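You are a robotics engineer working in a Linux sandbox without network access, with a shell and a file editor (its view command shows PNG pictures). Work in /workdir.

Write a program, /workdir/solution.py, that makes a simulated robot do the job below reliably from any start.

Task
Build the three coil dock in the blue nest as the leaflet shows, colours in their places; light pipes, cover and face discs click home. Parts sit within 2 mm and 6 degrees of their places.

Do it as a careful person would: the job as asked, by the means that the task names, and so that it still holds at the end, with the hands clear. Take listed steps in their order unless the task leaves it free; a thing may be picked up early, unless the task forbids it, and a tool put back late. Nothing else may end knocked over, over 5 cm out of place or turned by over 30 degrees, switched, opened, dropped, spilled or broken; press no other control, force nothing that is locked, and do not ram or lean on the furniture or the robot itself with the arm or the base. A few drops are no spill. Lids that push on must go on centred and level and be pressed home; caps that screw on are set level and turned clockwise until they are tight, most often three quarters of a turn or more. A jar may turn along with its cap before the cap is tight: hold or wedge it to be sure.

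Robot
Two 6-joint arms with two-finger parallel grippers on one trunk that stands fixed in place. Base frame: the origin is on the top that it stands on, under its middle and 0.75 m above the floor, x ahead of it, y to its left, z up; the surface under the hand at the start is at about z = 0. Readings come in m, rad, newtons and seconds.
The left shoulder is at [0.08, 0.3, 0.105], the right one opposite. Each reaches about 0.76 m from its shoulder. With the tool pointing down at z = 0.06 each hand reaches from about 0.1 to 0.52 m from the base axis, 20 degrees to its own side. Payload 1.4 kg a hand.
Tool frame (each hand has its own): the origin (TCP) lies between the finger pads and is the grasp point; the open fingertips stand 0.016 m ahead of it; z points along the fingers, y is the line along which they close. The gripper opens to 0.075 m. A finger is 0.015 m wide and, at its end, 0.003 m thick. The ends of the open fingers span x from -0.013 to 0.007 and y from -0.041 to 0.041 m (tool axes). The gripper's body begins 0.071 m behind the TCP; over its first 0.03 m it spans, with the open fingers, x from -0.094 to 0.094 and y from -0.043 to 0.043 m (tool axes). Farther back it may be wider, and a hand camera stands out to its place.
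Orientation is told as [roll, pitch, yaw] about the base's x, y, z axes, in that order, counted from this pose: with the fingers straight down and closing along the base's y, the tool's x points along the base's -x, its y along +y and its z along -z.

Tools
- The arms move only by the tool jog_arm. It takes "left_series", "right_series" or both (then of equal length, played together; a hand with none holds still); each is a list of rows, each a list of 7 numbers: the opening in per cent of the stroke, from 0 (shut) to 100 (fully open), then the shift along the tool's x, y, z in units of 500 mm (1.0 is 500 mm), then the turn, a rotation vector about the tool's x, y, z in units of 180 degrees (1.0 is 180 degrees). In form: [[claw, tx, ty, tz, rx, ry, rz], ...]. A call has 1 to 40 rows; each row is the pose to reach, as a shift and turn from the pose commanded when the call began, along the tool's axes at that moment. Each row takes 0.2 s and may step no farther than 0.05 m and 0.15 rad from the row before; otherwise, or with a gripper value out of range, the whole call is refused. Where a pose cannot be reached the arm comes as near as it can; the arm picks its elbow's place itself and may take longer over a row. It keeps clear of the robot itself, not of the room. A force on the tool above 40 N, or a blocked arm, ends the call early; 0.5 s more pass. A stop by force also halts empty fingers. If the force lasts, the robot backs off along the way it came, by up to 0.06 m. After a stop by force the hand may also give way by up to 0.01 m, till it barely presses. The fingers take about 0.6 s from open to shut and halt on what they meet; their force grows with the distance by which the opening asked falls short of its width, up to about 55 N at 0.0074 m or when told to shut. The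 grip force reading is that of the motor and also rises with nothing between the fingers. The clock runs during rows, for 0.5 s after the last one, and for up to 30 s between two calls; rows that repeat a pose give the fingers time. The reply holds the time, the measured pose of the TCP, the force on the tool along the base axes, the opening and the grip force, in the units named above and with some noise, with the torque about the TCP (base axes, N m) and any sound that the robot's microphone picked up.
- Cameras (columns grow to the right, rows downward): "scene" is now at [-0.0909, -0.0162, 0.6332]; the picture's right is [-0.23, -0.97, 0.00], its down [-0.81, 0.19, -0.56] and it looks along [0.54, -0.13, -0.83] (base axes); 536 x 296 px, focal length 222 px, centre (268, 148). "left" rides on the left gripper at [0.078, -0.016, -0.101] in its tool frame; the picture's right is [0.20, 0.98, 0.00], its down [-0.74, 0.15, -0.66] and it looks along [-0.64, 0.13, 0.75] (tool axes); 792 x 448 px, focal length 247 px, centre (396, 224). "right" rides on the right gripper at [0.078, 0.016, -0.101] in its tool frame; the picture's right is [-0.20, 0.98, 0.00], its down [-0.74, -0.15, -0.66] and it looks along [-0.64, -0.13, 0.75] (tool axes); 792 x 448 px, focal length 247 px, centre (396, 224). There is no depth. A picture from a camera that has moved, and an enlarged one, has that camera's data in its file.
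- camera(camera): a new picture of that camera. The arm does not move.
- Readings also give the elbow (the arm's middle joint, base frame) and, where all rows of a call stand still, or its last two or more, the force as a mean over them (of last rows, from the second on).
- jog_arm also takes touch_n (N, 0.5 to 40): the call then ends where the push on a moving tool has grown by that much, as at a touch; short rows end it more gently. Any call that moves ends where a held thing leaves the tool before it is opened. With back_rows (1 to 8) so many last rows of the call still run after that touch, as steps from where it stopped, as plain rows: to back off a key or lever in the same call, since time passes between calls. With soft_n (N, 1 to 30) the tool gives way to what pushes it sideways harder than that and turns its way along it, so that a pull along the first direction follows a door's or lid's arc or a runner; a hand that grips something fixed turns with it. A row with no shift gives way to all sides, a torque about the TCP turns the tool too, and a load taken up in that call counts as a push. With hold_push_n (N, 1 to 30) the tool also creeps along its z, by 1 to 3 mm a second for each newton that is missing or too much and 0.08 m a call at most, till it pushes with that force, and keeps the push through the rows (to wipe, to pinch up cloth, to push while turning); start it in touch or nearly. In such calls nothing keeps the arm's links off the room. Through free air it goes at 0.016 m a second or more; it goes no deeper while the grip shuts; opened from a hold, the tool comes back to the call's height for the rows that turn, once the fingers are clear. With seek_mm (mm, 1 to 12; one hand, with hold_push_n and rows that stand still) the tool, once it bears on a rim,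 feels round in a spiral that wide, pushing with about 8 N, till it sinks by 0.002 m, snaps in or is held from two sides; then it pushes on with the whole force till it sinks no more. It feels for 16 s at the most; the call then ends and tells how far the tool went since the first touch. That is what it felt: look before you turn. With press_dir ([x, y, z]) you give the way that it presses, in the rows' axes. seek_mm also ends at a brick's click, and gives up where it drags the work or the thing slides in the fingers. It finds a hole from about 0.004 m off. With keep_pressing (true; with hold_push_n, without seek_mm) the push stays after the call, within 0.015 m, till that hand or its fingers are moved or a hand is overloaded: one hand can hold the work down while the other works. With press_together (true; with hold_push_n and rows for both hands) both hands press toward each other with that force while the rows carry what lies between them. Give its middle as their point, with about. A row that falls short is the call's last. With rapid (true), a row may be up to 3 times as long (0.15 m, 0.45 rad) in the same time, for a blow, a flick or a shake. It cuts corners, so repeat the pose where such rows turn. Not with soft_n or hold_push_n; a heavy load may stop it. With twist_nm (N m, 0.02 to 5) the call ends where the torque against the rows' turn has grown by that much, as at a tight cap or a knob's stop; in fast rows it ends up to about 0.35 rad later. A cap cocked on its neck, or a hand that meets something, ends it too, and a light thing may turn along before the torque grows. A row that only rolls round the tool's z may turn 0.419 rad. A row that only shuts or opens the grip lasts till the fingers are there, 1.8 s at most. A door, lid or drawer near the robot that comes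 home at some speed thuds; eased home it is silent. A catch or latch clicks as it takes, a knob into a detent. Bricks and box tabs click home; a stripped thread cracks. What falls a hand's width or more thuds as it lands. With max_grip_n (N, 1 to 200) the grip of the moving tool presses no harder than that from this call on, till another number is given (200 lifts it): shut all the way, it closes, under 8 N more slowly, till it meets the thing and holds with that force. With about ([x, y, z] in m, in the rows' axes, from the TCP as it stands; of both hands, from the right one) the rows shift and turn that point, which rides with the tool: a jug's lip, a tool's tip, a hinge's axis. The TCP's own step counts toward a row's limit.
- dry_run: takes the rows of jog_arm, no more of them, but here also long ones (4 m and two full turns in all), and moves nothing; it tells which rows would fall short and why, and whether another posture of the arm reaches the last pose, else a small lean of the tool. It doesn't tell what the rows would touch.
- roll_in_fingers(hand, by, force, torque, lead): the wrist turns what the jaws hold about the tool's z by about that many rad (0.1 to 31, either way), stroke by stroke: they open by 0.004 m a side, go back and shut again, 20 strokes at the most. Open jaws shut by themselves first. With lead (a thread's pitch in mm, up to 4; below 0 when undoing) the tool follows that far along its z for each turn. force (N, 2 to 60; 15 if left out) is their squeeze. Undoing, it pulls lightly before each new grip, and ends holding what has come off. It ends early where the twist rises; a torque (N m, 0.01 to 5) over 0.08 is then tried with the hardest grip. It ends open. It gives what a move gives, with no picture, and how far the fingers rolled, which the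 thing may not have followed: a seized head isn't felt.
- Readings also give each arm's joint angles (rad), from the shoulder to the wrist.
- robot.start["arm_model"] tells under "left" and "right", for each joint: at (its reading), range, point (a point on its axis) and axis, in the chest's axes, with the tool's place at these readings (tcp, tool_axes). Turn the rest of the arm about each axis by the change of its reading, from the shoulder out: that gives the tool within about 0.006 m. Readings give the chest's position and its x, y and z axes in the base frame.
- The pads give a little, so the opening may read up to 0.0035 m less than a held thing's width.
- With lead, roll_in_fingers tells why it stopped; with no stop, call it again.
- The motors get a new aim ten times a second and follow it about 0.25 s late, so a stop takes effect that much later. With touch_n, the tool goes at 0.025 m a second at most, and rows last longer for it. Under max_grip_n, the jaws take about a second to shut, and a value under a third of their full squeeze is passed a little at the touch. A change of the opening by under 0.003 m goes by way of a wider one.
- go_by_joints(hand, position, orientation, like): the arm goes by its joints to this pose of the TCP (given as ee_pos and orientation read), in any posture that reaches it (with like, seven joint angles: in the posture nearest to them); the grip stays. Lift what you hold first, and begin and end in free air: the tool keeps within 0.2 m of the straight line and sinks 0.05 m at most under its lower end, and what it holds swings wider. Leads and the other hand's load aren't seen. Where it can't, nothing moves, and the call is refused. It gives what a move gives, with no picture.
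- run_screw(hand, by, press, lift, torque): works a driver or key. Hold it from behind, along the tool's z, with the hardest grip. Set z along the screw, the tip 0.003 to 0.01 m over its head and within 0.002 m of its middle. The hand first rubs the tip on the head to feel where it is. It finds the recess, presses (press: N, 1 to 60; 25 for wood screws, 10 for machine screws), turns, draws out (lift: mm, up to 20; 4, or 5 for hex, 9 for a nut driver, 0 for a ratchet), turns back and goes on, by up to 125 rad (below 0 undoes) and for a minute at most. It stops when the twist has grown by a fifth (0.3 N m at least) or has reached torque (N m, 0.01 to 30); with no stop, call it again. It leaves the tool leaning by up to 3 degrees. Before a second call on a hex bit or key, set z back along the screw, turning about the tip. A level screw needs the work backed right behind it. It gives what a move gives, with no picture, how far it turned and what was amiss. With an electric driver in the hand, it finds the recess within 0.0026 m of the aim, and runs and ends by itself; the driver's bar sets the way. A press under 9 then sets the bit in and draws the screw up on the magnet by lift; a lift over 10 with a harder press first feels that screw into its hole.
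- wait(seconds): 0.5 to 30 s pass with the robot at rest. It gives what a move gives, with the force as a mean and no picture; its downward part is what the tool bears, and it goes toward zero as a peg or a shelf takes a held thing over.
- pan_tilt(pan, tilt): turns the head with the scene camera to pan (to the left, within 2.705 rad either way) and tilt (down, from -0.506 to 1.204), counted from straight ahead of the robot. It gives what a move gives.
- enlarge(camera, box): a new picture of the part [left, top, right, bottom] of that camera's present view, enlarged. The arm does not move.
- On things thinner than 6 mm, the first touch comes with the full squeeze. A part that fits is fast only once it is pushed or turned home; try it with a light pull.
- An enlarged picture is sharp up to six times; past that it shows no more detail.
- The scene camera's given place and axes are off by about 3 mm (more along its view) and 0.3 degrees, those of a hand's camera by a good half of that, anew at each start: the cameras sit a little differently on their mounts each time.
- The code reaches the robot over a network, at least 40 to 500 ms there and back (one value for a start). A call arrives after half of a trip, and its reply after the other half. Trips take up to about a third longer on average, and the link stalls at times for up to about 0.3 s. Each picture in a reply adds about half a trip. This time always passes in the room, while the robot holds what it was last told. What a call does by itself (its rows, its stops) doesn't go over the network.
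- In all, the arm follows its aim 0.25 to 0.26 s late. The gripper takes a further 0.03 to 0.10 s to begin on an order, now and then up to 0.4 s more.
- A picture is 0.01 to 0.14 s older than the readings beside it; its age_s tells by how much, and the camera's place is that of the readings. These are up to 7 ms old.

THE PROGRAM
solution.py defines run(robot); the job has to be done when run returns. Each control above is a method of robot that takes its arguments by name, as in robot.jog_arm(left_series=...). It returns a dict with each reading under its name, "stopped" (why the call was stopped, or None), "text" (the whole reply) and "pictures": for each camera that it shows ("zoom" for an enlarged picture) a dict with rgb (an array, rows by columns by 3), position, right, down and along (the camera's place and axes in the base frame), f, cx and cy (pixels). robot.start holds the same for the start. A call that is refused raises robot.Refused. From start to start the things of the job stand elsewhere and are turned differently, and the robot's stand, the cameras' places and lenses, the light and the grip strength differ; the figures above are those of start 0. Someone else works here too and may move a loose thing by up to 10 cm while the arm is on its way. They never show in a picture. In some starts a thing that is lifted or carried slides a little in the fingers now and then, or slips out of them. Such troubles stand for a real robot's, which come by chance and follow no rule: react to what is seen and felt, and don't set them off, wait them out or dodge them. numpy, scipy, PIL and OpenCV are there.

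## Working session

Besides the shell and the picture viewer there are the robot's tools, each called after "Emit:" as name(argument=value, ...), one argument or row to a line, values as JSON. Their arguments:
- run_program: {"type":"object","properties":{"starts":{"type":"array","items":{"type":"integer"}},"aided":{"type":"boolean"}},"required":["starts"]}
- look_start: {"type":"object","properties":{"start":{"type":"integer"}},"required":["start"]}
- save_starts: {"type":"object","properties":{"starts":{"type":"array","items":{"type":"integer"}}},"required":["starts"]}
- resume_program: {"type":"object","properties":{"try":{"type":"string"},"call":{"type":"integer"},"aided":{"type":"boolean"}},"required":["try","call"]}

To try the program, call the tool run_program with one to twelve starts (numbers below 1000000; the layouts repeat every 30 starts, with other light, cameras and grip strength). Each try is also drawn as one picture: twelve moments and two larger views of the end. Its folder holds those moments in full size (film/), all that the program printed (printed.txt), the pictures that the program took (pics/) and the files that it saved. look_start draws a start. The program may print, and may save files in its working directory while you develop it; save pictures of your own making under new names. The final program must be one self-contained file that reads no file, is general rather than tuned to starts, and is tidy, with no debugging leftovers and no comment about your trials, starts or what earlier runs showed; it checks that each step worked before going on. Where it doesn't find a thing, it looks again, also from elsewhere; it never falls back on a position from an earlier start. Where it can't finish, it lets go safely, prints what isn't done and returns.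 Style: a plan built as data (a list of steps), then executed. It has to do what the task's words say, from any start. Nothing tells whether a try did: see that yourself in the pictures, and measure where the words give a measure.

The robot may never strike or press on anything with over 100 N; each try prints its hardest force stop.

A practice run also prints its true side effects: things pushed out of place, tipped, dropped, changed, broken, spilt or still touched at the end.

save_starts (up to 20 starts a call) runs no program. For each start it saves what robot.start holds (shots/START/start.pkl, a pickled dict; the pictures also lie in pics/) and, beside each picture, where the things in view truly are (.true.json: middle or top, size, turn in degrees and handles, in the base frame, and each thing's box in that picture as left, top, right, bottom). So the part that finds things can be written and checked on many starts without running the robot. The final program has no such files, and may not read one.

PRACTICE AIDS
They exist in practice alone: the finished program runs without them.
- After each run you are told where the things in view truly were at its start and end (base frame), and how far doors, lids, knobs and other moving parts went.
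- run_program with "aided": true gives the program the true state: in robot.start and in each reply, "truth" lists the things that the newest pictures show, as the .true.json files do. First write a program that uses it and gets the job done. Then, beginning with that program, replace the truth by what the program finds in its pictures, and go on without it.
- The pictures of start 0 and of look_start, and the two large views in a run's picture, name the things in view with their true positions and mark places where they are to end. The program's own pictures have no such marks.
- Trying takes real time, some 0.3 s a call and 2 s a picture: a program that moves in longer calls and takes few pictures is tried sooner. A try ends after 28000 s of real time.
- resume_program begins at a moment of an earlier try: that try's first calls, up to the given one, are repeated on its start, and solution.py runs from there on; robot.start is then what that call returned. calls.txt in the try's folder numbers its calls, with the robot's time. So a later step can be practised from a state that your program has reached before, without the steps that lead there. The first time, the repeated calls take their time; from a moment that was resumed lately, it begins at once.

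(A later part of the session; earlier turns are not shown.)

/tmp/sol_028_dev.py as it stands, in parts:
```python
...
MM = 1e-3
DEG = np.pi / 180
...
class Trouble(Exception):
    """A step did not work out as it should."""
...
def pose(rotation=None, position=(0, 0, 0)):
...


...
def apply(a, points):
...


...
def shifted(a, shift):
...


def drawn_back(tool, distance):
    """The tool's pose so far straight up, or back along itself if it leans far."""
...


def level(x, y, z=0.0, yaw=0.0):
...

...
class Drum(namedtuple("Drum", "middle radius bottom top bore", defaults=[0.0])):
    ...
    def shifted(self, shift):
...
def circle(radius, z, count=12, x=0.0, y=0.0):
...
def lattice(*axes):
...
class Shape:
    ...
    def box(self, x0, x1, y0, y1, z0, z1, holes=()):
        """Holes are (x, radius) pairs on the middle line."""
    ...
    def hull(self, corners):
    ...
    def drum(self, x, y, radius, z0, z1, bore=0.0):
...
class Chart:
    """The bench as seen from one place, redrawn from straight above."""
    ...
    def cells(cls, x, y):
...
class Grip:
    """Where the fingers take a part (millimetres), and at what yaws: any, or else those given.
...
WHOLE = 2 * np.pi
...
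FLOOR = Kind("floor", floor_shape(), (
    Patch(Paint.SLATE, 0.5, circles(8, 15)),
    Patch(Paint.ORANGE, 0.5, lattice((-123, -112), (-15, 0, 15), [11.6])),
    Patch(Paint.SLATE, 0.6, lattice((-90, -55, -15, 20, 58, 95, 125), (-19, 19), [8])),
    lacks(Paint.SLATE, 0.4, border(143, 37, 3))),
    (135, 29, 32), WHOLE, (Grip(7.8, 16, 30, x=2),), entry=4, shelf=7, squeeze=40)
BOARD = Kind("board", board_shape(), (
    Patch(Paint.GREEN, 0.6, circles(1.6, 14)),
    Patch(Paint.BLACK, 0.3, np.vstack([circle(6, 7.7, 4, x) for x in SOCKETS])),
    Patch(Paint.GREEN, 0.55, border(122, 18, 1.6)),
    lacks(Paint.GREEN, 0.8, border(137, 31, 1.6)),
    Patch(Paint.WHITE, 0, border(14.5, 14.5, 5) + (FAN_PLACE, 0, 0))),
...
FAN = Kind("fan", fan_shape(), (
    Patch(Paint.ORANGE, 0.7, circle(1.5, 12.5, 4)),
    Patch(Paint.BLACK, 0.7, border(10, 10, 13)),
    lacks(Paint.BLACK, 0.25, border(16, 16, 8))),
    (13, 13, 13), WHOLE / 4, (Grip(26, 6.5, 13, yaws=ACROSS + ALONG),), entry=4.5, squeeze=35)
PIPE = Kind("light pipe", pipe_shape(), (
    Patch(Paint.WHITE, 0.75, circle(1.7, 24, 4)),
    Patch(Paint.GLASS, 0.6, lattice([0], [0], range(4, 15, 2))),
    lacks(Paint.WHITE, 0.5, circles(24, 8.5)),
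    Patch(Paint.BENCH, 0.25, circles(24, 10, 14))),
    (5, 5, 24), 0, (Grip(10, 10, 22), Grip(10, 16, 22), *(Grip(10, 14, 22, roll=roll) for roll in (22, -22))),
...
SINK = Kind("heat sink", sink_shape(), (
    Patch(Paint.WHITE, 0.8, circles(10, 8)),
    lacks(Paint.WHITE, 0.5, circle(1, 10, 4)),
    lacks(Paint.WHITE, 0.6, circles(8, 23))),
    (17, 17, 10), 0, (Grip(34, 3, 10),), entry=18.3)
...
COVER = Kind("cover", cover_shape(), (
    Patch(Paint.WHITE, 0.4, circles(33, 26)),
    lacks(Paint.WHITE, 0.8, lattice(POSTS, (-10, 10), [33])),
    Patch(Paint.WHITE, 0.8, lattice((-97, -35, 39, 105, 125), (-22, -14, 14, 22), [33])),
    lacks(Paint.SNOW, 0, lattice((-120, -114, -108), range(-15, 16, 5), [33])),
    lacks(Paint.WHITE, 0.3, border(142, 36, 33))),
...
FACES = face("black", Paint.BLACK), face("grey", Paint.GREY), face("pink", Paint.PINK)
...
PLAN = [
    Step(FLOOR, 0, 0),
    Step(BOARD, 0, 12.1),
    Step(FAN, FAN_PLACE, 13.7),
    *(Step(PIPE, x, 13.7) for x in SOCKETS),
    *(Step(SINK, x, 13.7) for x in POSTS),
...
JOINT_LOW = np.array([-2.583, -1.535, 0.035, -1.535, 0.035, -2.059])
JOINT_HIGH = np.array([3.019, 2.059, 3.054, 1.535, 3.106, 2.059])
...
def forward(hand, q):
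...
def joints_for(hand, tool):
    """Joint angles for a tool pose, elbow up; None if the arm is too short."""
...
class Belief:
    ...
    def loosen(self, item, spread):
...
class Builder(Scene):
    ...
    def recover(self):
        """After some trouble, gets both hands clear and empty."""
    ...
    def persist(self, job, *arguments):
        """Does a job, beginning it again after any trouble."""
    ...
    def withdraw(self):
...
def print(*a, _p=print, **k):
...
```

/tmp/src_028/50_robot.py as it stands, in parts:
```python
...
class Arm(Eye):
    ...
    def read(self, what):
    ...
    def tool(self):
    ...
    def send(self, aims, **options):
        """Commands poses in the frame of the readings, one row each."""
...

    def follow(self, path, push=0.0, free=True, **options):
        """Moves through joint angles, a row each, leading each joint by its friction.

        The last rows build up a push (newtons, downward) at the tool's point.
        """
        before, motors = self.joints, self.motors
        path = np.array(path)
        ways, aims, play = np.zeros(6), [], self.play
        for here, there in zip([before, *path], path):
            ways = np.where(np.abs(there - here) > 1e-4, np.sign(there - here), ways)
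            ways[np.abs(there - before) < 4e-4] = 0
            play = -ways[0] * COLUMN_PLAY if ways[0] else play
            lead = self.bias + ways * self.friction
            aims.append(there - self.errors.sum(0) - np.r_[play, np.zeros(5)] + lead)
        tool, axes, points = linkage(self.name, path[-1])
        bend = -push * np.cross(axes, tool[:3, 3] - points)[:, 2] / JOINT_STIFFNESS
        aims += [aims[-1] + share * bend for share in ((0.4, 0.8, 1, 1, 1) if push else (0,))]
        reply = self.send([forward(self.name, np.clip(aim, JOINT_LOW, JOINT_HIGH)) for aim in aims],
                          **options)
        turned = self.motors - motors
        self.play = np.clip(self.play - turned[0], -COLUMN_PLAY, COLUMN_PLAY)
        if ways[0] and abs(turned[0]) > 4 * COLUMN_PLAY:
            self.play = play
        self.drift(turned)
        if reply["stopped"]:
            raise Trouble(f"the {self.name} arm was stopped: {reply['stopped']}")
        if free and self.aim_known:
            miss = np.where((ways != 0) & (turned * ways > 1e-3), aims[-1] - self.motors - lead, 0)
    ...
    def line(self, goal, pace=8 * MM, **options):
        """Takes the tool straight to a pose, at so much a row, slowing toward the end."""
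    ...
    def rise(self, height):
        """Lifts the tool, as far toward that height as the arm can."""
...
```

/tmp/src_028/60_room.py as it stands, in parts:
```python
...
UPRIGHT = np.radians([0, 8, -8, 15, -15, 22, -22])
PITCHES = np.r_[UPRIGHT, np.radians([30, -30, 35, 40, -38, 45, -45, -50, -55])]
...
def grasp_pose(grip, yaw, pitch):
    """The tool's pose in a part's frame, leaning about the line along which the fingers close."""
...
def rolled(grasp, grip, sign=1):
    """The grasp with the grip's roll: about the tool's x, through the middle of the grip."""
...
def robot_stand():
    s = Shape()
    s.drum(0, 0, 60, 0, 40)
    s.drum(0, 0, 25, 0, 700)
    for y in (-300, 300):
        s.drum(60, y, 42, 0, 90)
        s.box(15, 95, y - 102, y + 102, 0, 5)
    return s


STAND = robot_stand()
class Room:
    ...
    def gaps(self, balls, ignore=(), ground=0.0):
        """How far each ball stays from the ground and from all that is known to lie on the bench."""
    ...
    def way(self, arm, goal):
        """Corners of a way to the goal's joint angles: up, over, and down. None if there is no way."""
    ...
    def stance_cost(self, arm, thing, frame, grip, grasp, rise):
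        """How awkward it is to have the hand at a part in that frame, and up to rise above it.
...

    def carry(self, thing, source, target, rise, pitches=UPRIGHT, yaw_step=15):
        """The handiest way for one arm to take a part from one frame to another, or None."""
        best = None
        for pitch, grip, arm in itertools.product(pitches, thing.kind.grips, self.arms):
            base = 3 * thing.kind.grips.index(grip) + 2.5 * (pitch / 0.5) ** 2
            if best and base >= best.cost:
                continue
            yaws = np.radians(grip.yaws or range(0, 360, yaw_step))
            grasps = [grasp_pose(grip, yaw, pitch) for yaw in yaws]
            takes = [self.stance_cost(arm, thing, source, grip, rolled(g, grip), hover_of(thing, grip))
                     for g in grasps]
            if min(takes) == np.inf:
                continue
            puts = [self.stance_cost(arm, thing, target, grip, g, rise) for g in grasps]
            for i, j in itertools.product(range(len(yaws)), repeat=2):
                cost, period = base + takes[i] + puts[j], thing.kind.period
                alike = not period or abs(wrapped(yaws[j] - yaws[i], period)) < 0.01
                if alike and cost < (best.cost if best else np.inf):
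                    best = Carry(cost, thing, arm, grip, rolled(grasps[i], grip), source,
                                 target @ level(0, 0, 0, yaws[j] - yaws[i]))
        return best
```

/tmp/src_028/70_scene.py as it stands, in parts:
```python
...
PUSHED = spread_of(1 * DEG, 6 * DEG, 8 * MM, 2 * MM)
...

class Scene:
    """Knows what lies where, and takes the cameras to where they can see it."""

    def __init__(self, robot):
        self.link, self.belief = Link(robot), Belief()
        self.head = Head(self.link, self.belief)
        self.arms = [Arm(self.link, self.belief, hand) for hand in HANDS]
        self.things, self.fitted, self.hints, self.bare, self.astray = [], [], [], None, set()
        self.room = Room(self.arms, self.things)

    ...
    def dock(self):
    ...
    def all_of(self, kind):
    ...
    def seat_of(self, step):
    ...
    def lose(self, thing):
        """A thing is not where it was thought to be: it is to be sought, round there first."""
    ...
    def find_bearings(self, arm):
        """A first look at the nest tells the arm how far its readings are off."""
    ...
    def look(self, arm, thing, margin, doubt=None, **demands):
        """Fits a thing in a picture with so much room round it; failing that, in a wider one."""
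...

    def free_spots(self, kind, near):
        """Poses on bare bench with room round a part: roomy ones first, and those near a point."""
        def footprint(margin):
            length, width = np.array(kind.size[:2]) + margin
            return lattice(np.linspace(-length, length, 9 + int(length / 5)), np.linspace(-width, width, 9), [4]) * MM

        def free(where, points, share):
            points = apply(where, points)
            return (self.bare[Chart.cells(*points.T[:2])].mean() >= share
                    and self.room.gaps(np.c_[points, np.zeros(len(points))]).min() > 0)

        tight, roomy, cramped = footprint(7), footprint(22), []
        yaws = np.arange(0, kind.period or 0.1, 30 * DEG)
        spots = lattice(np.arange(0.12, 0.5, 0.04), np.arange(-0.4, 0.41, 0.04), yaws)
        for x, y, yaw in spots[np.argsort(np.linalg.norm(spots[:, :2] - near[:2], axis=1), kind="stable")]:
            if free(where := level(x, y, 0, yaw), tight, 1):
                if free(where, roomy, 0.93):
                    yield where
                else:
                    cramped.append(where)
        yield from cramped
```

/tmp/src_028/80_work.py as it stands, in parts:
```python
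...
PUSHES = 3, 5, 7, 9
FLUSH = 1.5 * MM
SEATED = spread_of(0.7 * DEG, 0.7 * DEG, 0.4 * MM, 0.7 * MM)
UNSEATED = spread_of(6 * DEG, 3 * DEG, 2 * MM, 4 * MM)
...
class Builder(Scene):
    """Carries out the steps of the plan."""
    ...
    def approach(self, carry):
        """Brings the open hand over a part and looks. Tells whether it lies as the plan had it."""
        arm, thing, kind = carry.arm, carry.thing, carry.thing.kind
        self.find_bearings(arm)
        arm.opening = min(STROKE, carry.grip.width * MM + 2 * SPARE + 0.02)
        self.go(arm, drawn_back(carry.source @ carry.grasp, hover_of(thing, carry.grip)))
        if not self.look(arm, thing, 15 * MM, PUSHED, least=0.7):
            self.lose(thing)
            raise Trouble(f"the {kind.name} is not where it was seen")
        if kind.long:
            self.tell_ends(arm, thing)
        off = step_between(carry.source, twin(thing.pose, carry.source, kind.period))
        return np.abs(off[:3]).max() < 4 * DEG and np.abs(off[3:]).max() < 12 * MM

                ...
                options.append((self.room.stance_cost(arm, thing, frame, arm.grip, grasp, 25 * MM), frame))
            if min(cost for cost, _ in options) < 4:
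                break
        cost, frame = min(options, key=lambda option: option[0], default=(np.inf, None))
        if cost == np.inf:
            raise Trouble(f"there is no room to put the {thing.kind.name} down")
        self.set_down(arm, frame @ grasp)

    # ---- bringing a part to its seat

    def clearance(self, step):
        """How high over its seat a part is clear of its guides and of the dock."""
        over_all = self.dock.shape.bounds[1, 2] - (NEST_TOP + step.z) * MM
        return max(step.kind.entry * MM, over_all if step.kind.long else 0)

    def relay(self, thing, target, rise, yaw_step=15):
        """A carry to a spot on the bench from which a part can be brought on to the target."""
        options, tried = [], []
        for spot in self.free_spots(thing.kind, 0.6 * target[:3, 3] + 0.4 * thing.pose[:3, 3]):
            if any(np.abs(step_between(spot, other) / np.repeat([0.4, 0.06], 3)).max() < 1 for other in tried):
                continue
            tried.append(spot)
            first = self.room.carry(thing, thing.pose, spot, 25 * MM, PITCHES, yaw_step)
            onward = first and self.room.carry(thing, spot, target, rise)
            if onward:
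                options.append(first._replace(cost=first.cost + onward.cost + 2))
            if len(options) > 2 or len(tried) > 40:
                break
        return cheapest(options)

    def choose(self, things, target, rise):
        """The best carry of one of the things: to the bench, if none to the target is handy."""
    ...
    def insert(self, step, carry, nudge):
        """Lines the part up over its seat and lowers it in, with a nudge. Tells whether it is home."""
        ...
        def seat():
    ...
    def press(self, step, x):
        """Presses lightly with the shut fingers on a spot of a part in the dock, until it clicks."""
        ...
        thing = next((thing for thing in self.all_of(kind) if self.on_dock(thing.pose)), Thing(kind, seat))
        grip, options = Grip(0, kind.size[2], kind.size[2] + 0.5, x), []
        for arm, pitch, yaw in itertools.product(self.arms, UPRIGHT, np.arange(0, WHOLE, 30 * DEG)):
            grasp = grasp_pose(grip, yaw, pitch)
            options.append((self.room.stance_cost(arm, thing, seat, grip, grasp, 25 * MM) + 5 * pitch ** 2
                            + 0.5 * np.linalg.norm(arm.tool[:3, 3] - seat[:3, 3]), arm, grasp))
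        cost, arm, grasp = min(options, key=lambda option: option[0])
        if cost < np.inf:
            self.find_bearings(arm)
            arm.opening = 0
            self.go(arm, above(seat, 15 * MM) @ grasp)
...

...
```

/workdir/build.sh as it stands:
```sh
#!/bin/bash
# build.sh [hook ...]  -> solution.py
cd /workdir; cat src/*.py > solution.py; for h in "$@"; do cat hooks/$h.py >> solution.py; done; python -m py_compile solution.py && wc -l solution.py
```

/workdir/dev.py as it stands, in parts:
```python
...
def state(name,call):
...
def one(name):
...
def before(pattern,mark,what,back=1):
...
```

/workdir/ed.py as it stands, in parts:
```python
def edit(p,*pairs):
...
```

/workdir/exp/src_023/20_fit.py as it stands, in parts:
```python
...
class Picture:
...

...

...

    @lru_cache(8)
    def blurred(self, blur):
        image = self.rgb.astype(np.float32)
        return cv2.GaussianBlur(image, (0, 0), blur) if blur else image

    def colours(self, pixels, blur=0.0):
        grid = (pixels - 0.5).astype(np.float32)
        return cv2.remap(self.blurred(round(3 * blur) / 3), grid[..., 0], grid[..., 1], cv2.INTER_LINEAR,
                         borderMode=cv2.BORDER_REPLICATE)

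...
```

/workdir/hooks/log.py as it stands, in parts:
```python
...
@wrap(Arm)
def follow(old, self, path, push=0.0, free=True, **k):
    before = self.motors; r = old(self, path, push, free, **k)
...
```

View /workdir/view/a.png

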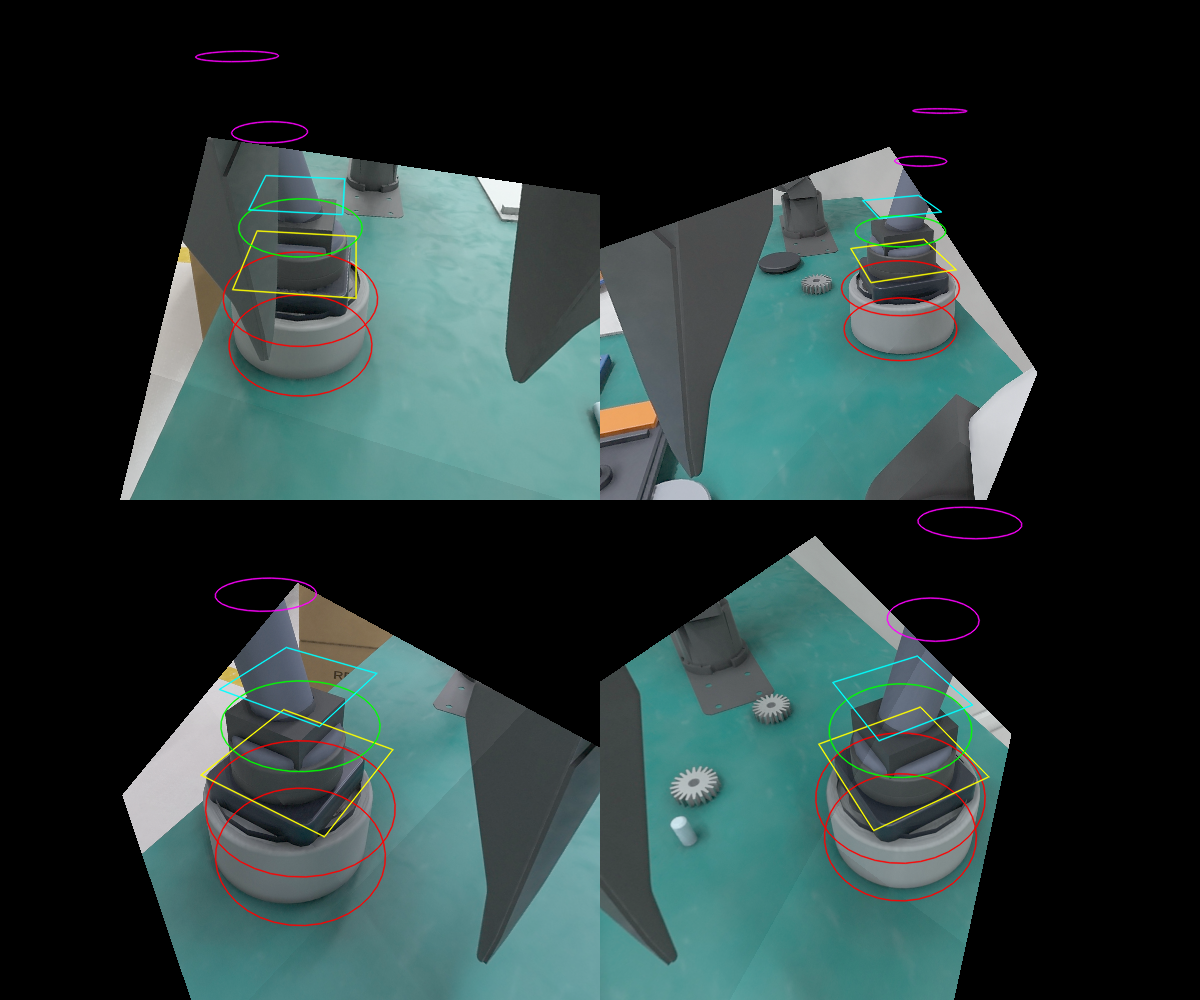

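```bash
cd /workdir && python - <<'E'
import sys; sys.path.insert(0,'/workdir')
from ed import edit
edit('src/60_room.py',
('''    s.drum(0, 0, 60, 0, 40)
    s.drum(0, 0, 25, 0, 700)
''','''    s.drum(0, 0, 54, 0, 47)
    s.box(-36, 36, -36, 36, 0, 63)
    s.drum(0, 0, 34, 0, 106)
    s.hull(np.vstack([circle(23, 106), circle(25, 300, x=-75)]))
    s.drum(-90, 0, 50, 290, 700)
'''),
('''    def carry(self, thing, source, target, rise, pitches=UPRIGHT, yaw_step=15):
''','''    def touch(self, thing, frames, spots, pitches=UPRIGHT, rolls=(0,)):
        """The handiest arm and pose for the shut fingers on a spot of a part's top, in all the frames. Or None."""
        height, options = thing.kind.size[2], []
        for arm, pitch, roll, yaw in itertools.product(self.arms, pitches, rolls, np.arange(0, WHOLE, 15 * DEG)):
            grip = Grip(0, height, height + 0.5, roll=roll)
            for spot in spots:
                grasp = level(*spot) @ rolled(grasp_pose(grip, yaw, pitch), grip)
                cost = 5 * pitch ** 2 + abs(roll) / 20 + 0.5 * np.linalg.norm((arm.tool - frames[0])[:3, 3])
                for frame in frames:
                    if cost < np.inf:
                        cost += self.stance_cost(arm, thing, frame, grip, grasp, 25 * MM)
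                if cost < np.inf:
                    options.append((cost, arm, grasp))
        return min(options, key=lambda option: option[0])[1:] if options else None

    def carry(self, thing, source, target, rise, pitches=UPRIGHT, yaw_step=15):
'''))
edit('src/50_robot.py',
('''    def follow(self, path, push=0.0, free=True, **options):
        """Moves through joint angles, a row each, leading each joint by its friction.

        The last rows build up a push (newtons, downward) at the tool's point.
        """
''','''    def follow(self, path, push=0.0, free=True, bearing=False):
        """Moves through joint angles, a row each, leading each joint by its friction.

        The last rows build up a push (newtons, downward) at the tool's point; if bearing, all rows keep it.
        """
'''),
('''        aims += [aims[-1] + share * bend for share in ((0.4, 0.8, 1, 1, 1) if push else (0,))]
        reply = self.send([forward(self.name, np.clip(aim, JOINT_LOW, JOINT_HIGH)) for aim in aims],
                          **options)
''','''        aims += [aims[-1] + share * bend for share in ((0.4, 0.8, 1, 1, 1) if push and not bearing else (0,))]
        reply = self.send([forward(self.name, np.clip(aim + bearing * bend, JOINT_LOW, JOINT_HIGH)) for aim in aims])
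'''))
edit('src/70_scene.py',
('''    def free_spots(self, kind, near):
        """Poses on bare bench with room round a part: roomy ones first, and those near a point."""
        def footprint(margin):
            length, width = np.array(kind.size[:2]) + margin
            return lattice(np.linspace(-length, length, 9 + int(length / 5)), np.linspace(-width, width, 9), [4]) * MM

        def free(where, points, share):
            points = apply(where, points)
            return (self.bare[Chart.cells(*points.T[:2])].mean() >= share
                    and self.room.gaps(np.c_[points, np.zeros(len(points))]).min() > 0)

        tight, roomy, cramped = footprint(7), footprint(22), []
        yaws = np.arange(0, kind.period or 0.1, 30 * DEG)
        spots = lattice(np.arange(0.12, 0.5, 0.04), np.arange(-0.4, 0.41, 0.04), yaws)
        for x, y, yaw in spots[np.argsort(np.linalg.norm(spots[:, :2] - near[:2], axis=1), kind="stable")]:
            if free(where := level(x, y, 0, yaw), tight, 1):
                if free(where, roomy, 0.93):
''','''    def is_free(self, kind, where, margin, share=1.0, ignore=()):
        """Whether so much of the bench is bare under a part and a margin (millimetres), with nothing on it."""
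        points = apply(where, footprint(kind, margin))
        return (self.bare[Chart.cells(*points.T[:2])].mean() >= share
                and self.room.gaps(np.c_[points, np.zeros(len(points))], ignore, -np.inf).min() > 0)

    def free_spots(self, kind, near):
        """Poses on bare bench with room round a part: roomy ones first, and those near a point."""
        yaws, cramped = np.arange(0, kind.period or 0.1, 30 * DEG), []
        spots = lattice(np.arange(0.12, 0.5, 0.04), np.arange(-0.4, 0.41, 0.04), yaws)
        for x, y, yaw in spots[np.argsort(np.linalg.norm(spots[:, :2] - near[:2], axis=1), kind="stable")]:
            if self.is_free(kind, where := level(x, y, 0, yaw), 7):
                if self.is_free(kind, where, 22, 0.93):
'''),
('''class Scene:
''','''@lru_cache
def footprint(kind, margin):
    length, width = np.array(kind.size[:2]) + margin
    return lattice(np.linspace(-length, length, 9 + int(length / 5)), np.linspace(-width, width, 9), [4]) * MM


class Scene:
'''))
edit('src/80_work.py',
('''        options, tried = [], []
        for spot in self.free_spots(thing.kind, 0.6''','''        options, tried = [], []
        if self.room.carry(thing, thing.pose, thing.pose, 25 * MM, PITCHES, yaw_step) is None:
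            return None
        for spot in self.free_spots(thing.kind, 0.6'''),
('''                        self.lose(thing)
                raise Trouble(f"no {kind.name} is found that an arm can bring")
''','''                        self.lose(thing)
                    elif kind not in (FLOOR, BOARD, PIPE) and self.drag(thing):
                        break
                raise Trouble(f"no {kind.name} lay where an arm could take it")
'''),
('''    # ---- bringing a part to its seat
''','''    def drag(self, thing):
        """Draws a flat part a little way toward the dock, with the shut fingers pressed on its top."""
        kind = thing.kind
        spots = np.vstack([np.zeros(3), circle(0.75 * MM, 0, 8) * kind.size])
        for shift in sorted(circle(DRAG, 0), key=lambda shift: shift @ (thing.pose - self.dock.pose)[:3, 3]):
            frames = [shifted(thing.pose, share * shift) for share in (0, 0.5, 1)]
            if (all(self.is_free(kind, frame, 0, 0.85, [thing]) for frame in frames[1:])
                    and (found := self.room.touch(thing, frames, spots, PITCHES, (0, 20, -20)))):
                arm, grasp = found
                self.find_bearings(arm)
                arm.opening = 0
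                self.go(arm, drawn_back(thing.pose @ grasp, 25 * MM))
                self.look(arm, thing, 15 * MM, PUSHED)
                arm.line(thing.pose @ grasp, 3 * MM, free=False, push=5)
                arm.line(shifted(arm.tool, shift), 3 * MM, free=False, push=5, bearing=True)
                arm.rise(25 * MM)
                thing.pose = frames[-1]
                self.belief.loosen(thing, PUSHED)
                if not self.look(arm, thing, 25 * MM, 4 * PUSHED, least=0.7):
                    self.lose(thing)
                return True
        return False

    # ---- bringing a part to its seat
'''),
('''        grip, options = Grip(0, kind.size[2], kind.size[2] + 0.5, x), []
        for arm, pitch, yaw in itertools.product(self.arms, UPRIGHT, np.arange(0, WHOLE, 30 * DEG)):
            grasp = grasp_pose(grip, yaw, pitch)
            options.append((self.room.stance_cost(arm, thing, seat, grip, grasp, 25 * MM) + 5 * pitch ** 2
                            + 0.5 * np.linalg.norm(arm.tool[:3, 3] - seat[:3, 3]), arm, grasp))
        cost, arm, grasp = min(options, key=lambda option: option[0])
        if cost < np.inf:
            self.find_bearings(arm)
''','''        if found := self.room.touch(thing, [seat], [(x * MM, 0)]):
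            arm, grasp = found
            self.find_bearings(arm)
'''),
('''FLUSH = 1.5 * MM
''','''FLUSH, DRAG = 1.5 * MM, 45 * MM
'''))
E
grep -n "options" src/50_robot.py; cat > /tmp/d3.py <<'E'
exec(open('/workdir/dev.py').read())
B=state('028_173',310); R=B.room; R.fixtures[0]=(STAND,np.eye(4)); th=B.all_of(SINK)[0]; step=PLAN[len(B.fitted)]
t=time.time(); c=B.choose([th],B.seat_of(step),.03); print(c and (c.cost,c.arm.name),time.time()-t)
def go(self,arm,tool): 
    print('go',arm.name,tool[:3,3],tool[:3,2],'way',self.room.way(arm,joints_for(arm.name,tool)) is not None,time.time()-t); raise SystemExit
Builder.go=go
B.drag(th)
E
python /tmp/d3.py
```

```text
145:    def send(self, aims, **options):
152:                                   **options)
160:    def set_opening(self, opening, **options):
162:        return self.send([self.aim] * 2, **options)
219:    def line(self, goal, pace=8 * MM, **options):
228:        return self.follow(path, **options)
None 3.644998073577881
go right [ 0.049 -0.154  0.051] [-0.368 -0.047 -0.929] way True 28.281896114349365
```

```bash
cd /workdir && cat > hooks/dragtest.py <<'E'


def _run(robot):
    B = Builder(robot); B.persist(B.prepare)
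    for kind in (SINK, FAN, FACES[1], COVER):
        th = min(B.all_of(kind), key=lambda t: t.pose[0, 3]); before = th.pose.copy()
        try:
            r = B.drag(th)
            print("drag", kind.name, r, th in B.things, (before[:3, 3] / MM).round(), ((th.pose - before)[:3, 3] / MM).round(1))
        except Trouble as t:
            print("Trouble", t); B.recover()
    B.withdraw()
E
sed -i 's/^def follow(old, self, path, push=0.0, free=True, \*\*k):/def follow(old, self, path, push=0.0, free=True, **k):/' hooks/log.py; ./build.sh log dragtest
```

```text
2443 solution.py
```

Emit:
run_program(
  starts=[173,162,166],
)

```text
start 173: the program ran to its end; ended at 298 s after 67 calls; force stops 0; side effects: none; picture: runs/029_start173/film.png
truly, at the start (base frame, m): dock floor middle [0.195, 0.355, 0.03], turned -90.0 degrees; green circuit board middle [0.285, 0.355, 0.018], turned -90.0 degrees; small fan middle [0.361, -0.259, 0.007], turned 116.0 degrees; finned heat sink middle [0.038, -0.173, 0.005], turned 120.0 degrees; ferrite disc middle [0.187, -0.205, 0.016], turned -90.0 degrees; blue rimmed coil middle [0.263, -0.28, 0.017], turned -90.0 degrees; finned heat sink middle [0.121, -0.111, 0.005], turned -50.0 degrees; ferrite disc middle [0.187, -0.28, 0.016], turned -90.0 degrees; yellow rimmed coil middle [0.263, -0.355, 0.017], turned -90.0 degrees; finned heat sink middle [0.311, -0.465, 0.005], turned 60.0 degrees; ferrite disc middle [0.187, -0.355, 0.016], turned -90.0 degrees; red rimmed coil middle [0.263, -0.205, 0.017], turned -90.0 degrees; light pipe middle [0.333, 0.316, 0.012], turned 0.0 degrees; white dock cover middle [0.384, 0.289, 0.017], turned -90.0 degrees; black face disc middle [0.138, -0.433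, 0.005], turned 38.0 degrees; grey face disc middle [0.448, -0.477, 0.005], turned 24.0 degrees
truly, at the end (base frame, m): dock floor middle [0.195, 0.355, 0.03], turned -90.0 degrees; green circuit board middle [0.285, 0.355, 0.018], turned -90.0 degrees; small fan middle [0.344, -0.228, 0.007], turned 114.0 degrees; finned heat sink middle [0.038, -0.173, 0.005], turned 120.0 degrees; ferrite disc middle [0.187, -0.205, 0.016], turned -90.0 degrees; blue rimmed coil middle [0.263, -0.28, 0.017], turned -90.0 degrees; finned heat sink middle [0.121, -0.111, 0.005], turned -50.0 degrees; ferrite disc middle [0.187, -0.28, 0.016], turned -90.0 degrees; yellow rimmed coil middle [0.263, -0.355, 0.017], turned -90.0 degrees; finned heat sink middle [0.311, -0.465, 0.005], turned 60.0 degrees; ferrite disc middle [0.187, -0.355, 0.016], turned -90.0 degrees; red rimmed coil middle [0.263, -0.205, 0.017], turned -90.0 degrees; light pipe middle [0.333, 0.316, 0.012], turned 0.0 degrees; light pipe middle [0.136, -0.067, 0.012], turned 95.0 degrees; light pipe middle [0.164, 0.079, 0.012], turned -69.0 degrees; white dock cover middle [0.381, 0.273, 0.017], turned -89.0 degrees
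drag heat sink True True [  38. -173.    0.] [9.7 2.  2.8]
drag fan True True [ 369. -245.   -0.] [-13.6  27.7  -0.3]
drag grey face disc True True [ 462. -463.    0.] [2.8 3.7 1.1]
drag cover True True [382. 297.  -0.] [-11.  -11.3   0.1]

start 162: the program ran to its end; ended at 330 s after 83 calls; force stops 0; side effects: none; picture: runs/029_start162/film.png
truly, at the start (base frame, m): dock floor middle [0.226, 0.643, 0.03], turned 78.0 degrees; green circuit board middle [0.335, 0.555, 0.018], turned -90.0 degrees; small fan middle [0.074, -0.149, 0.007], turned -103.0 degrees; finned heat sink middle [0.497, -0.033, 0.005], turned -95.0 degrees; ferrite disc middle [0.237, -0.005, 0.016], turned -90.0 degrees; blue rimmed coil middle [0.313, -0.08, 0.017], turned -90.0 degrees; finned heat sink middle [0.289, -0.264, 0.005], turned 2.0 degrees; ferrite disc middle [0.237, -0.08, 0.016], turned -90.0 degrees; yellow rimmed coil middle [0.313, -0.155, 0.017], turned -90.0 degrees; finned heat sink middle [0.095, 0.059, 0.005], turned 94.0 degrees; ferrite disc middle [0.237, -0.155, 0.016], turned -90.0 degrees; red rimmed coil middle [0.313, -0.005, 0.017], turned -90.0 degrees; light pipe middle [0.405, 0.287, 0.012], turned -153.0 degrees; white dock cover middle [0.496, 0.642, 0.017], turned -95.0 degrees; black face disc middle [0.451, 0.114, 0.005], turned 32.0 degrees; grey face disc middle [0.587, -0.066, 0.005], turned 70.0 degrees
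truly, at the end (base frame, m): dock floor middle [0.226, 0.643, 0.03], turned 78.0 degrees; green circuit board middle [0.335, 0.555, 0.018], turned -90.0 degrees; small fan middle [0.076, -0.142, 0.007], turned -105.0 degrees; finned heat sink middle [0.497, -0.033, 0.005], turned -95.0 degrees; ferrite disc middle [0.237, -0.005, 0.016], turned -90.0 degrees; blue rimmed coil middle [0.313, -0.08, 0.017], turned -90.0 degrees; finned heat sink middle [0.289, -0.264, 0.005], turned 2.0 degrees; ferrite disc middle [0.237, -0.08, 0.016], turned -90.0 degrees; yellow rimmed coil middle [0.313, -0.155, 0.017], turned -90.0 degrees; finned heat sink middle [0.126, 0.077, 0.005], turned 93.0 degrees; ferrite disc middle [0.237, -0.155, 0.016], turned -90.0 degrees; red rimmed coil middle [0.313, -0.005, 0.017], turned -90.0 degrees; light pipe middle [0.162, 0.21, 0.012], turned 141.0 degrees; light pipe middle [0.405, 0.287, 0.012], turned -153.0 degrees; light pipe middle [0.215, 0.098, 0.012], turned -102.0 degrees; white dock cover middle [0.482, 0.613, 0.017], turned -98.0 degrees
drag heat sink True True [95. 58.  0.] [28.1 19.1  1.7]
drag fan True True [  74. -147.   -0.] [-4.9  8.8  0.9]
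drag grey face disc True True [582. -60.   0.] [-16.3  27.7  -0.3]
drag cover True True [501. 634.  -0.] [-15.7 -26.4  -0.4]

start 166: the program ran to its end; ended at 286 s after 70 calls; force stops 0; side effects: none; picture: runs/029_start166/film.png
truly, at the start (base frame, m): dock floor middle [0.236, 0.488, 0.03], turned 80.0 degrees; green circuit board middle [0.335, 0.455, 0.018], turned -90.0 degrees; small fan middle [0.142, -0.178, 0.007], turned 6.0 degrees; finned heat sink middle [0.434, -0.185, 0.005], turned 62.0 degrees; ferrite disc middle [0.237, -0.105, 0.016], turned -90.0 degrees; blue rimmed coil middle [0.313, -0.18, 0.017], turned -90.0 degrees; finned heat sink middle [0.369, -0.359, 0.005], turned -80.0 degrees; ferrite disc middle [0.237, -0.18, 0.016], turned -90.0 degrees; yellow rimmed coil middle [0.313, -0.255, 0.017], turned -90.0 degrees; finned heat sink middle [0.438, 0.075, 0.005], turned -160.0 degrees; ferrite disc middle [0.237, -0.255, 0.016], turned -90.0 degrees; red rimmed coil middle [0.313, -0.105, 0.017], turned -90.0 degrees; white dock cover middle [0.622, 0.414, 0.017], turned -114.0 degrees; black face disc middle [0.451, -0.396, 0.005], turned 62.0 degrees; grey face disc middle [0.151, 0.023, 0.005], turned 73.0 degrees; pink face disc middle [0.415, 0.198, 0.005], turned 118.0 degrees
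truly, at the end (base frame, m): dock floor middle [0.236, 0.488, 0.03], turned 80.0 degrees; green circuit board middle [0.335, 0.455, 0.018], turned -90.0 degrees; small fan middle [0.156, -0.159, 0.007], turned 20.0 degrees; finned heat sink middle [0.434, -0.185, 0.005], turned 62.0 degrees; ferrite disc middle [0.237, -0.105, 0.016], turned -90.0 degrees; blue rimmed coil middle [0.313, -0.18, 0.017], turned -90.0 degrees; finned heat sink middle [0.369, -0.323, 0.005], turned -79.0 degrees; ferrite disc middle [0.237, -0.18, 0.016], turned -90.0 degrees; yellow rimmed coil middle [0.313, -0.255, 0.017], turned -90.0 degrees; finned heat sink middle [0.438, 0.075, 0.005], turned -160.0 degrees; ferrite disc middle [0.237, -0.255, 0.016], turned -90.0 degrees; red rimmed coil middle [0.313, -0.105, 0.017], turned -90.0 degrees; white dock cover middle [0.594, 0.402, 0.017], turned -118.0 degrees; black face disc middle [0.451, -0.396, 0.005], turned 62.0 degrees; grey face disc middle [0.183, 0.038, 0.005], turned 73.0 degrees; pink face disc middle [0.415, 0.198, 0.005], turned 118.0 degrees
drag heat sink True True [ 371. -359.    0.] [-6.1 29.4  0.1]
drag fan True True [ 140. -182.    0.] [14.  18.7  1.9]
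drag grey face disc True True [152.  18.  -0.] [30.1 15.   1.3]
drag cover True True [627. 403.  -0.] [-34.1  -6.4   0.3]
```

```bash
cd /workdir && for s in 173 162; do echo == $s; sed -n '/SURVEYED/,$p' runs/029_start$s/log.txt | grep -v things | cut -c1-200; done
```

```text
== 173
[30 93s] SURVEYED missing []
[32 164s]   move right n=44  at [222.1 -10.2 144.3] err [-0.4  0.6  1.1] dq [ 1  3 -7  6 -2 -2] F [-0. -1.  0.] w 74.7
[33 166s]   see#23 right nest  OK 0.91 n=226 r(-1.9 -3.2 -2.4) t(22.1 0.7 -15.1) cpu 0.2
[34 175s]   !! jog_arm None ["right hand out of reach, approached as far as the arm can: row 30 (row 30: the arm would meet the robot's body; short by 0.005 m and 0.0 rad)"]
[34 175s]   move right n=30  at [  43.6 -157.2   54.7] err [ 0.8 -0.2  3.7] dq [ -3   1 -15  21   1  -4] F [0. 1. 0.] w 0.2
[36 178s]   see#24 right heat sink  OK 0.94 n=156 r(-2.0 1.2 -0.9) t(9.7 -8.0 8.9) cpu 0.2
[37 181s]   !! jog_arm None ["right hand out of reach, approached as far as the arm can: row 2 (row 2: the arm would meet the robot's body; short by 0.005 m and 0.0 rad)"]
[37 181s]   move right n=13 push 5 at [  43.  -148.9   47.7] err [-7.8  4.6 21.5] dq [ 52 -59 -55  67   3  41] F [-0.  1.  1.] w 0.2
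[38 187s]   move right n=23 push 5 at [  84.3 -124.8   45.9] err [ 2.4  1.6 -1.8] dq [ -5   5   2 -11   4  -8] F [-1. -0. -1.] w 0.2
[39 190s]   move right n=9  at [  85.  -124.    70.8] err [ 0.7  0.7 -0.1] dq [-3  3 -2 -1  0 -3] F [ 1. -1. -1.] w 0.2
[40 192s]   see#25 right heat sink  OK 0.96 n=156 r(0.0 1.2 1.4) t(-28.6 -23.6 4.2) cpu 0.2
[40 192s] PRINT drag heat sink True True [  38. -173.    0.] [9.7 2.  2.8]
[42 270s]   move right n=39  at [ 356.4 -251.2   54.2] err [-0.7 -0.9 -0.3] dq [-3  1  1  2 -1  1] F [-0.  2.  0.] w 0.2
[43 272s]   see#26 right fan  OK 0.95 n=58 r(0.4 -1.1 0.9) t(8.6 -5.0 1.0) cpu 0.1
[44 278s]   move right n=13 push 5 at [ 359.9 -254.    26.1] err [ 0.6 -0.9 -3.2] dq [ -4   6   6 -11  -3  -4] F [-2. -0.  2.] w 0.2
[45 286s]   move right n=22 push 5 at [ 341.2 -222.8   25.8] err [ 3.8 -7.8 -0.3] dq [ -3  -2   2  -9  41 -16] F [ 3. -2.  9.] w 0.2
[46 290s]   move right n=9  at [ 341.6 -223.    51.1] err [ 0.4 -0.1  0.3] dq [ 2  1 -2  1  5  2] F [-1.  0. -1.] w 0.2
[47 292s]   see#27 right fan  OK 0.95 n=78 r(1.0 0.2 -1.0) t(3.0 -14.3 -0.7) cpu 0.2
[47 292s] PRINT drag fan True True [ 369. -245.   -0.] [-13.6  27.7  -0.3]
[48 355s]   move right n=29  at [ 449.  -451.6   53.4] err [-0.  -1.7  0.4] dq [-4 -3  3 -5 -1 -3] F [ 0. -1.  1.] w 0.2
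[49 358s]   see#28 right grey face disc  OK 0.88 n=115 r(0.2 -0.2 0.4) t(10.0 1.0 0.4) cpu 0.2
[50 364s]   move right n=14 push 5 at [ 452.9 -449.    25.1] err [-0.5  2.9 -2.8] dq [ 5  1  9 -5  0  8] F [ 2. -1.  9.] w 0.2
[51 371s]   move right n=23 push 5 at [ 429.5 -410.3   21.1] err [-0.9 -0.3 -4. ] dq [ 1  8  4 -5  6 -1] F [ 2.  0. -0.] w 0.2
[52 374s]   move right n=9  at [ 429.5 -410.2   46.2] err [0.  0.1 0.1] dq [1 0 0 0 2 1] F [ 0. -0. -0.] w 0.2
[53 375s]   see#29 right grey face disc  OK 0.91 n=76 r(0.7 0.7 -0.1) t(25.0 -36.9 1.6) cpu 0.2
[53 375s] PRINT drag grey face disc True True [ 462. -463.    0.] [2.8 3.7 1.1]
[55 453s]   move right n=43  at [ 292.4 -255.9  536.1] err [-1.5  0.7  0.9] dq [ -5  -6   7 -10 -11   0] F [-0.  0.  1.] w 0.2
[57 465s]   move left n=40  at [226.3  76.2 145.2] err [-1.6  0.5 -1.4] dq [ 0  1  5  1 -6 -2] F [-0.  0. -0.] w 75.0
[58 467s]   see#30 left nest  OK 0.87 n=278 r(-0.9 -3.6 -1.8) t(27.4 -11.9 4.8) cpu 0.3
[59 473s]   move left n=27  at [360.1 296.2  74.8] err [2.7 0.1 0.4] dq [  1  -3  -1 -10   2   0] F [0. 0. 1.] w 0.1
[60 475s]   see#31 left cover  OK 0.94 n=402 r(0.0 1.2 -0.2) t(-10.2 -6.9 -4.3) cpu 0.3
[61 481s]   move left n=17 push 5 at [349.2 302.6  47.2] err [-0.5  0.9 -2.1] dq [-4  1  8 -8 -2 -2] F [ 2. -1.  6.] w 0.1
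[62 491s]   move left n=23 push 5 at [347.4 265.4  47.2] err [-1.8  7.8 -0.1] dq [  1   3  -2  13  45 -11] F [-1.  3.  5.] w 0.1
[63 494s]   move left n=8  at [347.4 266.   72.9] err [0.  0.6 0.7] dq [ 0 -2 -1  2  4 -2] F [ 0. -0. -1.] w 0.1
[64 496s]   see#32 left cover  OK 0.93 n=395 r(-0.3 0.1 0.9) t(-35.0 -10.4 -0.0) cpu 0.3
[64 496s] PRINT drag cover True True [382. 297.  -0.] [-11.  -11.3   0.1]
[66 500s]   move left n=10  at [348.  265.3 103.2] err [ 0.2  0.2 -0.1] dq [ 0  3 -3  3  0 -1] F [-0. -0. -2.] w 0.1
[67 509s]   move left n=34  at [292.7 257.2 535.6] err [-1.2  0.5  0.4] dq [-10  -2  -2   2 -11  -3] F [ 0. -0. -1.] w 0.1
[67 509s] END cpu 155
== 162
[45 151s] SURVEYED missing []
[47 245s]   move left n=61  at [104.7  60.4  50.2] err [-0.5 -0.4 -1.3] dq [ 2  0  5 -8 -1  2] F [0. 0. 2.] w 0.0
[48 247s]   see#26 left heat sink  OK 0.90 n=156 r(-0.3 0.6 0.1) t(-3.3 -1.3 4.6) cpu 0.2
[49 253s]   move left n=11 push 5 at [103.8  60.8  26.4] err [-0.8 -1.2 -0.3] dq [ 6  3 -2 -2  2  1] F [2. 1. 9.] w 0.0
[50 262s]   move left n=22 push 5 at [140.6  80.3  26. ] err [-2.1 -3.  -0.5] dq [  0   2   2  -9 -18   5] F [-1. -1.  2.] w 0.0
[51 266s]   move left n=9  at [140.5  79.3  51.6] err [-0.1 -0.9  0.7] dq [ 0  2 -4  2 -3  0] F [ 1. -0. -1.] w 0.0
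[52 268s]   see#27 left heat sink  OK 0.92 n=156 r(0.2 0.7 -0.7) t(-11.7 -2.4 2.7) cpu 0.2
[52 268s] PRINT drag heat sink True True [95. 58.  0.] [28.1 19.1  1.7]
[54 346s]   move left n=42  at [290.3 257.4 539.1] err [-3.6  0.7  3.9] dq [ -6  -2 -14   6  -4  -5] F [ 0. -1. -1.] w 0.0
[56 358s]   move right n=49  at [242.9 149.2 116.7] err [-2.2  0.6  1.4] dq [ 4 -2 -3  4 -3 -1] F [0. 0. 1.] w 75.0
[57 360s]   see#28 right nest  OK 0.89 n=321 r(3.2 1.7 1.3) t(-19.1 3.4 12.4) cpu 0.3
[58 370s]   move right n=33  at [  73.8 -139.4   53.3] err [-0.5 -0.4 -1.2] dq [ 2 -1  5 -4  1  4] F [ 0. -1.  1.] w 0.1
[59 372s]   see#29 right fan  OK 0.61 0.93 n=106 r(0.5 0.5 0.8) t(-1.5 10.1 3.4) cpu 0.3
[60 378s]   move right n=12 push 5 at [  65.2 -138.    28.4] err [ 0.1  0.3 -2.3] dq [  2   7   4 -10   2   0] F [ 0. -0.  2.] w 0.1
[61 385s]   move right n=22 push 5 at [ 88.7 -97.2  26.6] err [ 1.   1.9 -1.7] dq [ -6   2   5 -16  -5  -4] F [ 0. -2. -1.] w 0.1
[62 388s]   move right n=8  at [ 88.6 -96.8  51.4] err [-0.   0.4 -0.3] dq [ 0  4 -2  0 -1 -1] F [ 0. -0. -0.] w 0.1
[63 390s]   see#30 right fan  OK 0.93 n=105 r(0.7 -0.1 -0.3) t(-37.0 19.9 1.5) cpu 0.2
[63 390s] PRINT drag fan True True [  74. -147.   -0.] [-4.9  8.8  0.9]
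[65 439s]   move right n=52  at [562.1 -72.9  53.6] err [-0.2 -0.7  2.1] dq [-1 -3 -3  6  0  0] F [1. 1. 0.] w 0.1
[66 441s]   see#31 right grey face disc  OK 0.92 n=121 r(-0.5 0.4 -0.2) t(-4.3 -9.4 -6.0) cpu 0.2
[67 447s]   move right n=17 push 5 at [558.9 -79.8  22.4] err [-0.1 -1.9 -4.1] dq [ -3   1  15 -15   0  -3] F [ 1. -0.  8.] w 0.1
[68 455s]   move right n=23 push 5 at [545.2 -43.8  23.2] err [ 8.8 -3.   0.8] dq [ -3   0   4 -31  29   7] F [ 3. -1.  5.] w 0.1
[69 458s]   move right n=9  at [546.  -43.9  47.9] err [ 0.8 -0.1 -0.4] dq [ 0  3 -3 -1  2  0] F [ 0.  0. -2.] w 0.1
[70 460s]   see#32 right grey face disc  OK 0.93 n=123 r(0.1 -0.2 -0.1) t(6.6 -12.0 -0.8) cpu 0.2
[70 460s] PRINT drag grey face disc True True [582. -60.   0.] [-16.3  27.7  -0.3]
[72 509s]   move right n=46  at [ 293.6 -258.   533.7] err [-0.4 -1.4 -1.5] dq [-11  -5   8  -3  -8  -5] F [0. 1. 2.] w 0.1
[74 522s]   move left n=47  at [490.7 531.1  75.1] err [-0.6 -0.6  0.4] dq [ 0 -2  2  2 -3  0] F [-2. -2. -1.] w 0.0
[75 524s]   see#33 left cover  OK 0.74 0.74 n=424 r(0.3 -0.1 -0.2) t(-1.6 2.8 -0.6) cpu 0.6
[76 529s]   move left n=14 push 5 at [488.6 531.   48.6] err [-0.  -1.5 -1.1] dq [ 3  0  4 -2  1  1] F [-2. -1.  3.] w 0.0
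[77 539s]   move left n=23 push 5 at [466.5 493.9  44.8] err [ 0.4  1.8 -3.8] dq [  1   6   7 -14   9  -8] F [2. 2. 1.] w 0.0
[78 542s]   move left n=8  at [466.8 493.9  69.9] err [ 0.3 -0.1  0. ] dq [ 1  2 -4  3  2  1] F [-0. -0. -1.] w 0.0
[79 544s]   see#34 left cover  OK 0.75 0.76 n=422 r(-0.3 -0.1 -3.0) t(13.6 -5.9 -0.5) cpu 0.6
[79 544s] PRINT drag cover True True [501. 634.  -0.] [-15.7 -26.4  -0.4]
[81 549s]   move left n=10  at [467.1 493.3 100.7] err [ 0.3 -0.1  0.3] dq [ 0  1 -3  2  0 -1] F [ 0.  0. -1.] w 0.0
[83 559s]   move left n=42  at [292.2 256.4 534.3] err [-1.7 -0.3 -1. ] dq [-1 -7  6  0 -3 -2] F [0. 0. 1.] w 0.0
[83 559s] END cpu 149
```

```bash
cd /workdir && sed -n '34,38p' runs/029_start173/calls.txt | cut -c1-600; ls exp/g*; cat > /tmp/d4.py <<'E'
exec(open('/workdir/dev.py').read())
d=one('029_173:24'); print(d.keys())
E
python /tmp/d4.py; ls runs/029_start173/pics | tail -12; cat runs/029_start173/pics/$(ls runs/029_start173/pics | grep json | grep -v true | sed -n '35p')
```

```text
34 98.4 s jog_arm
35 99.4 s go_by_joints
36 99.7 s enlarge
37 101.2 s jog_arm
38 106.8 s jog_arm
exp/g1.py
exp/g10.py
exp/g2.py
exp/g3.py
exp/g4.py
exp/g5.py
exp/g6.py
exp/g7.py
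exp/g8.py
exp/g9.py
exp/guard.pkl
exp/guard2.pkl
dict_keys(['kind', 'held', 'pics', 'guess', 'spread', 'pose', 'support', 'eye', 'camera', 'blinds', 'tool', 'name', 'pictures'])
056_zoom.json
056_zoom.png
059_zoom.json
059_zoom.png
064_zoom.json
064_zoom.png
070_left.json
070_left.png
073_zoom.json
073_zoom.png
077_zoom.json
077_zoom.png
```

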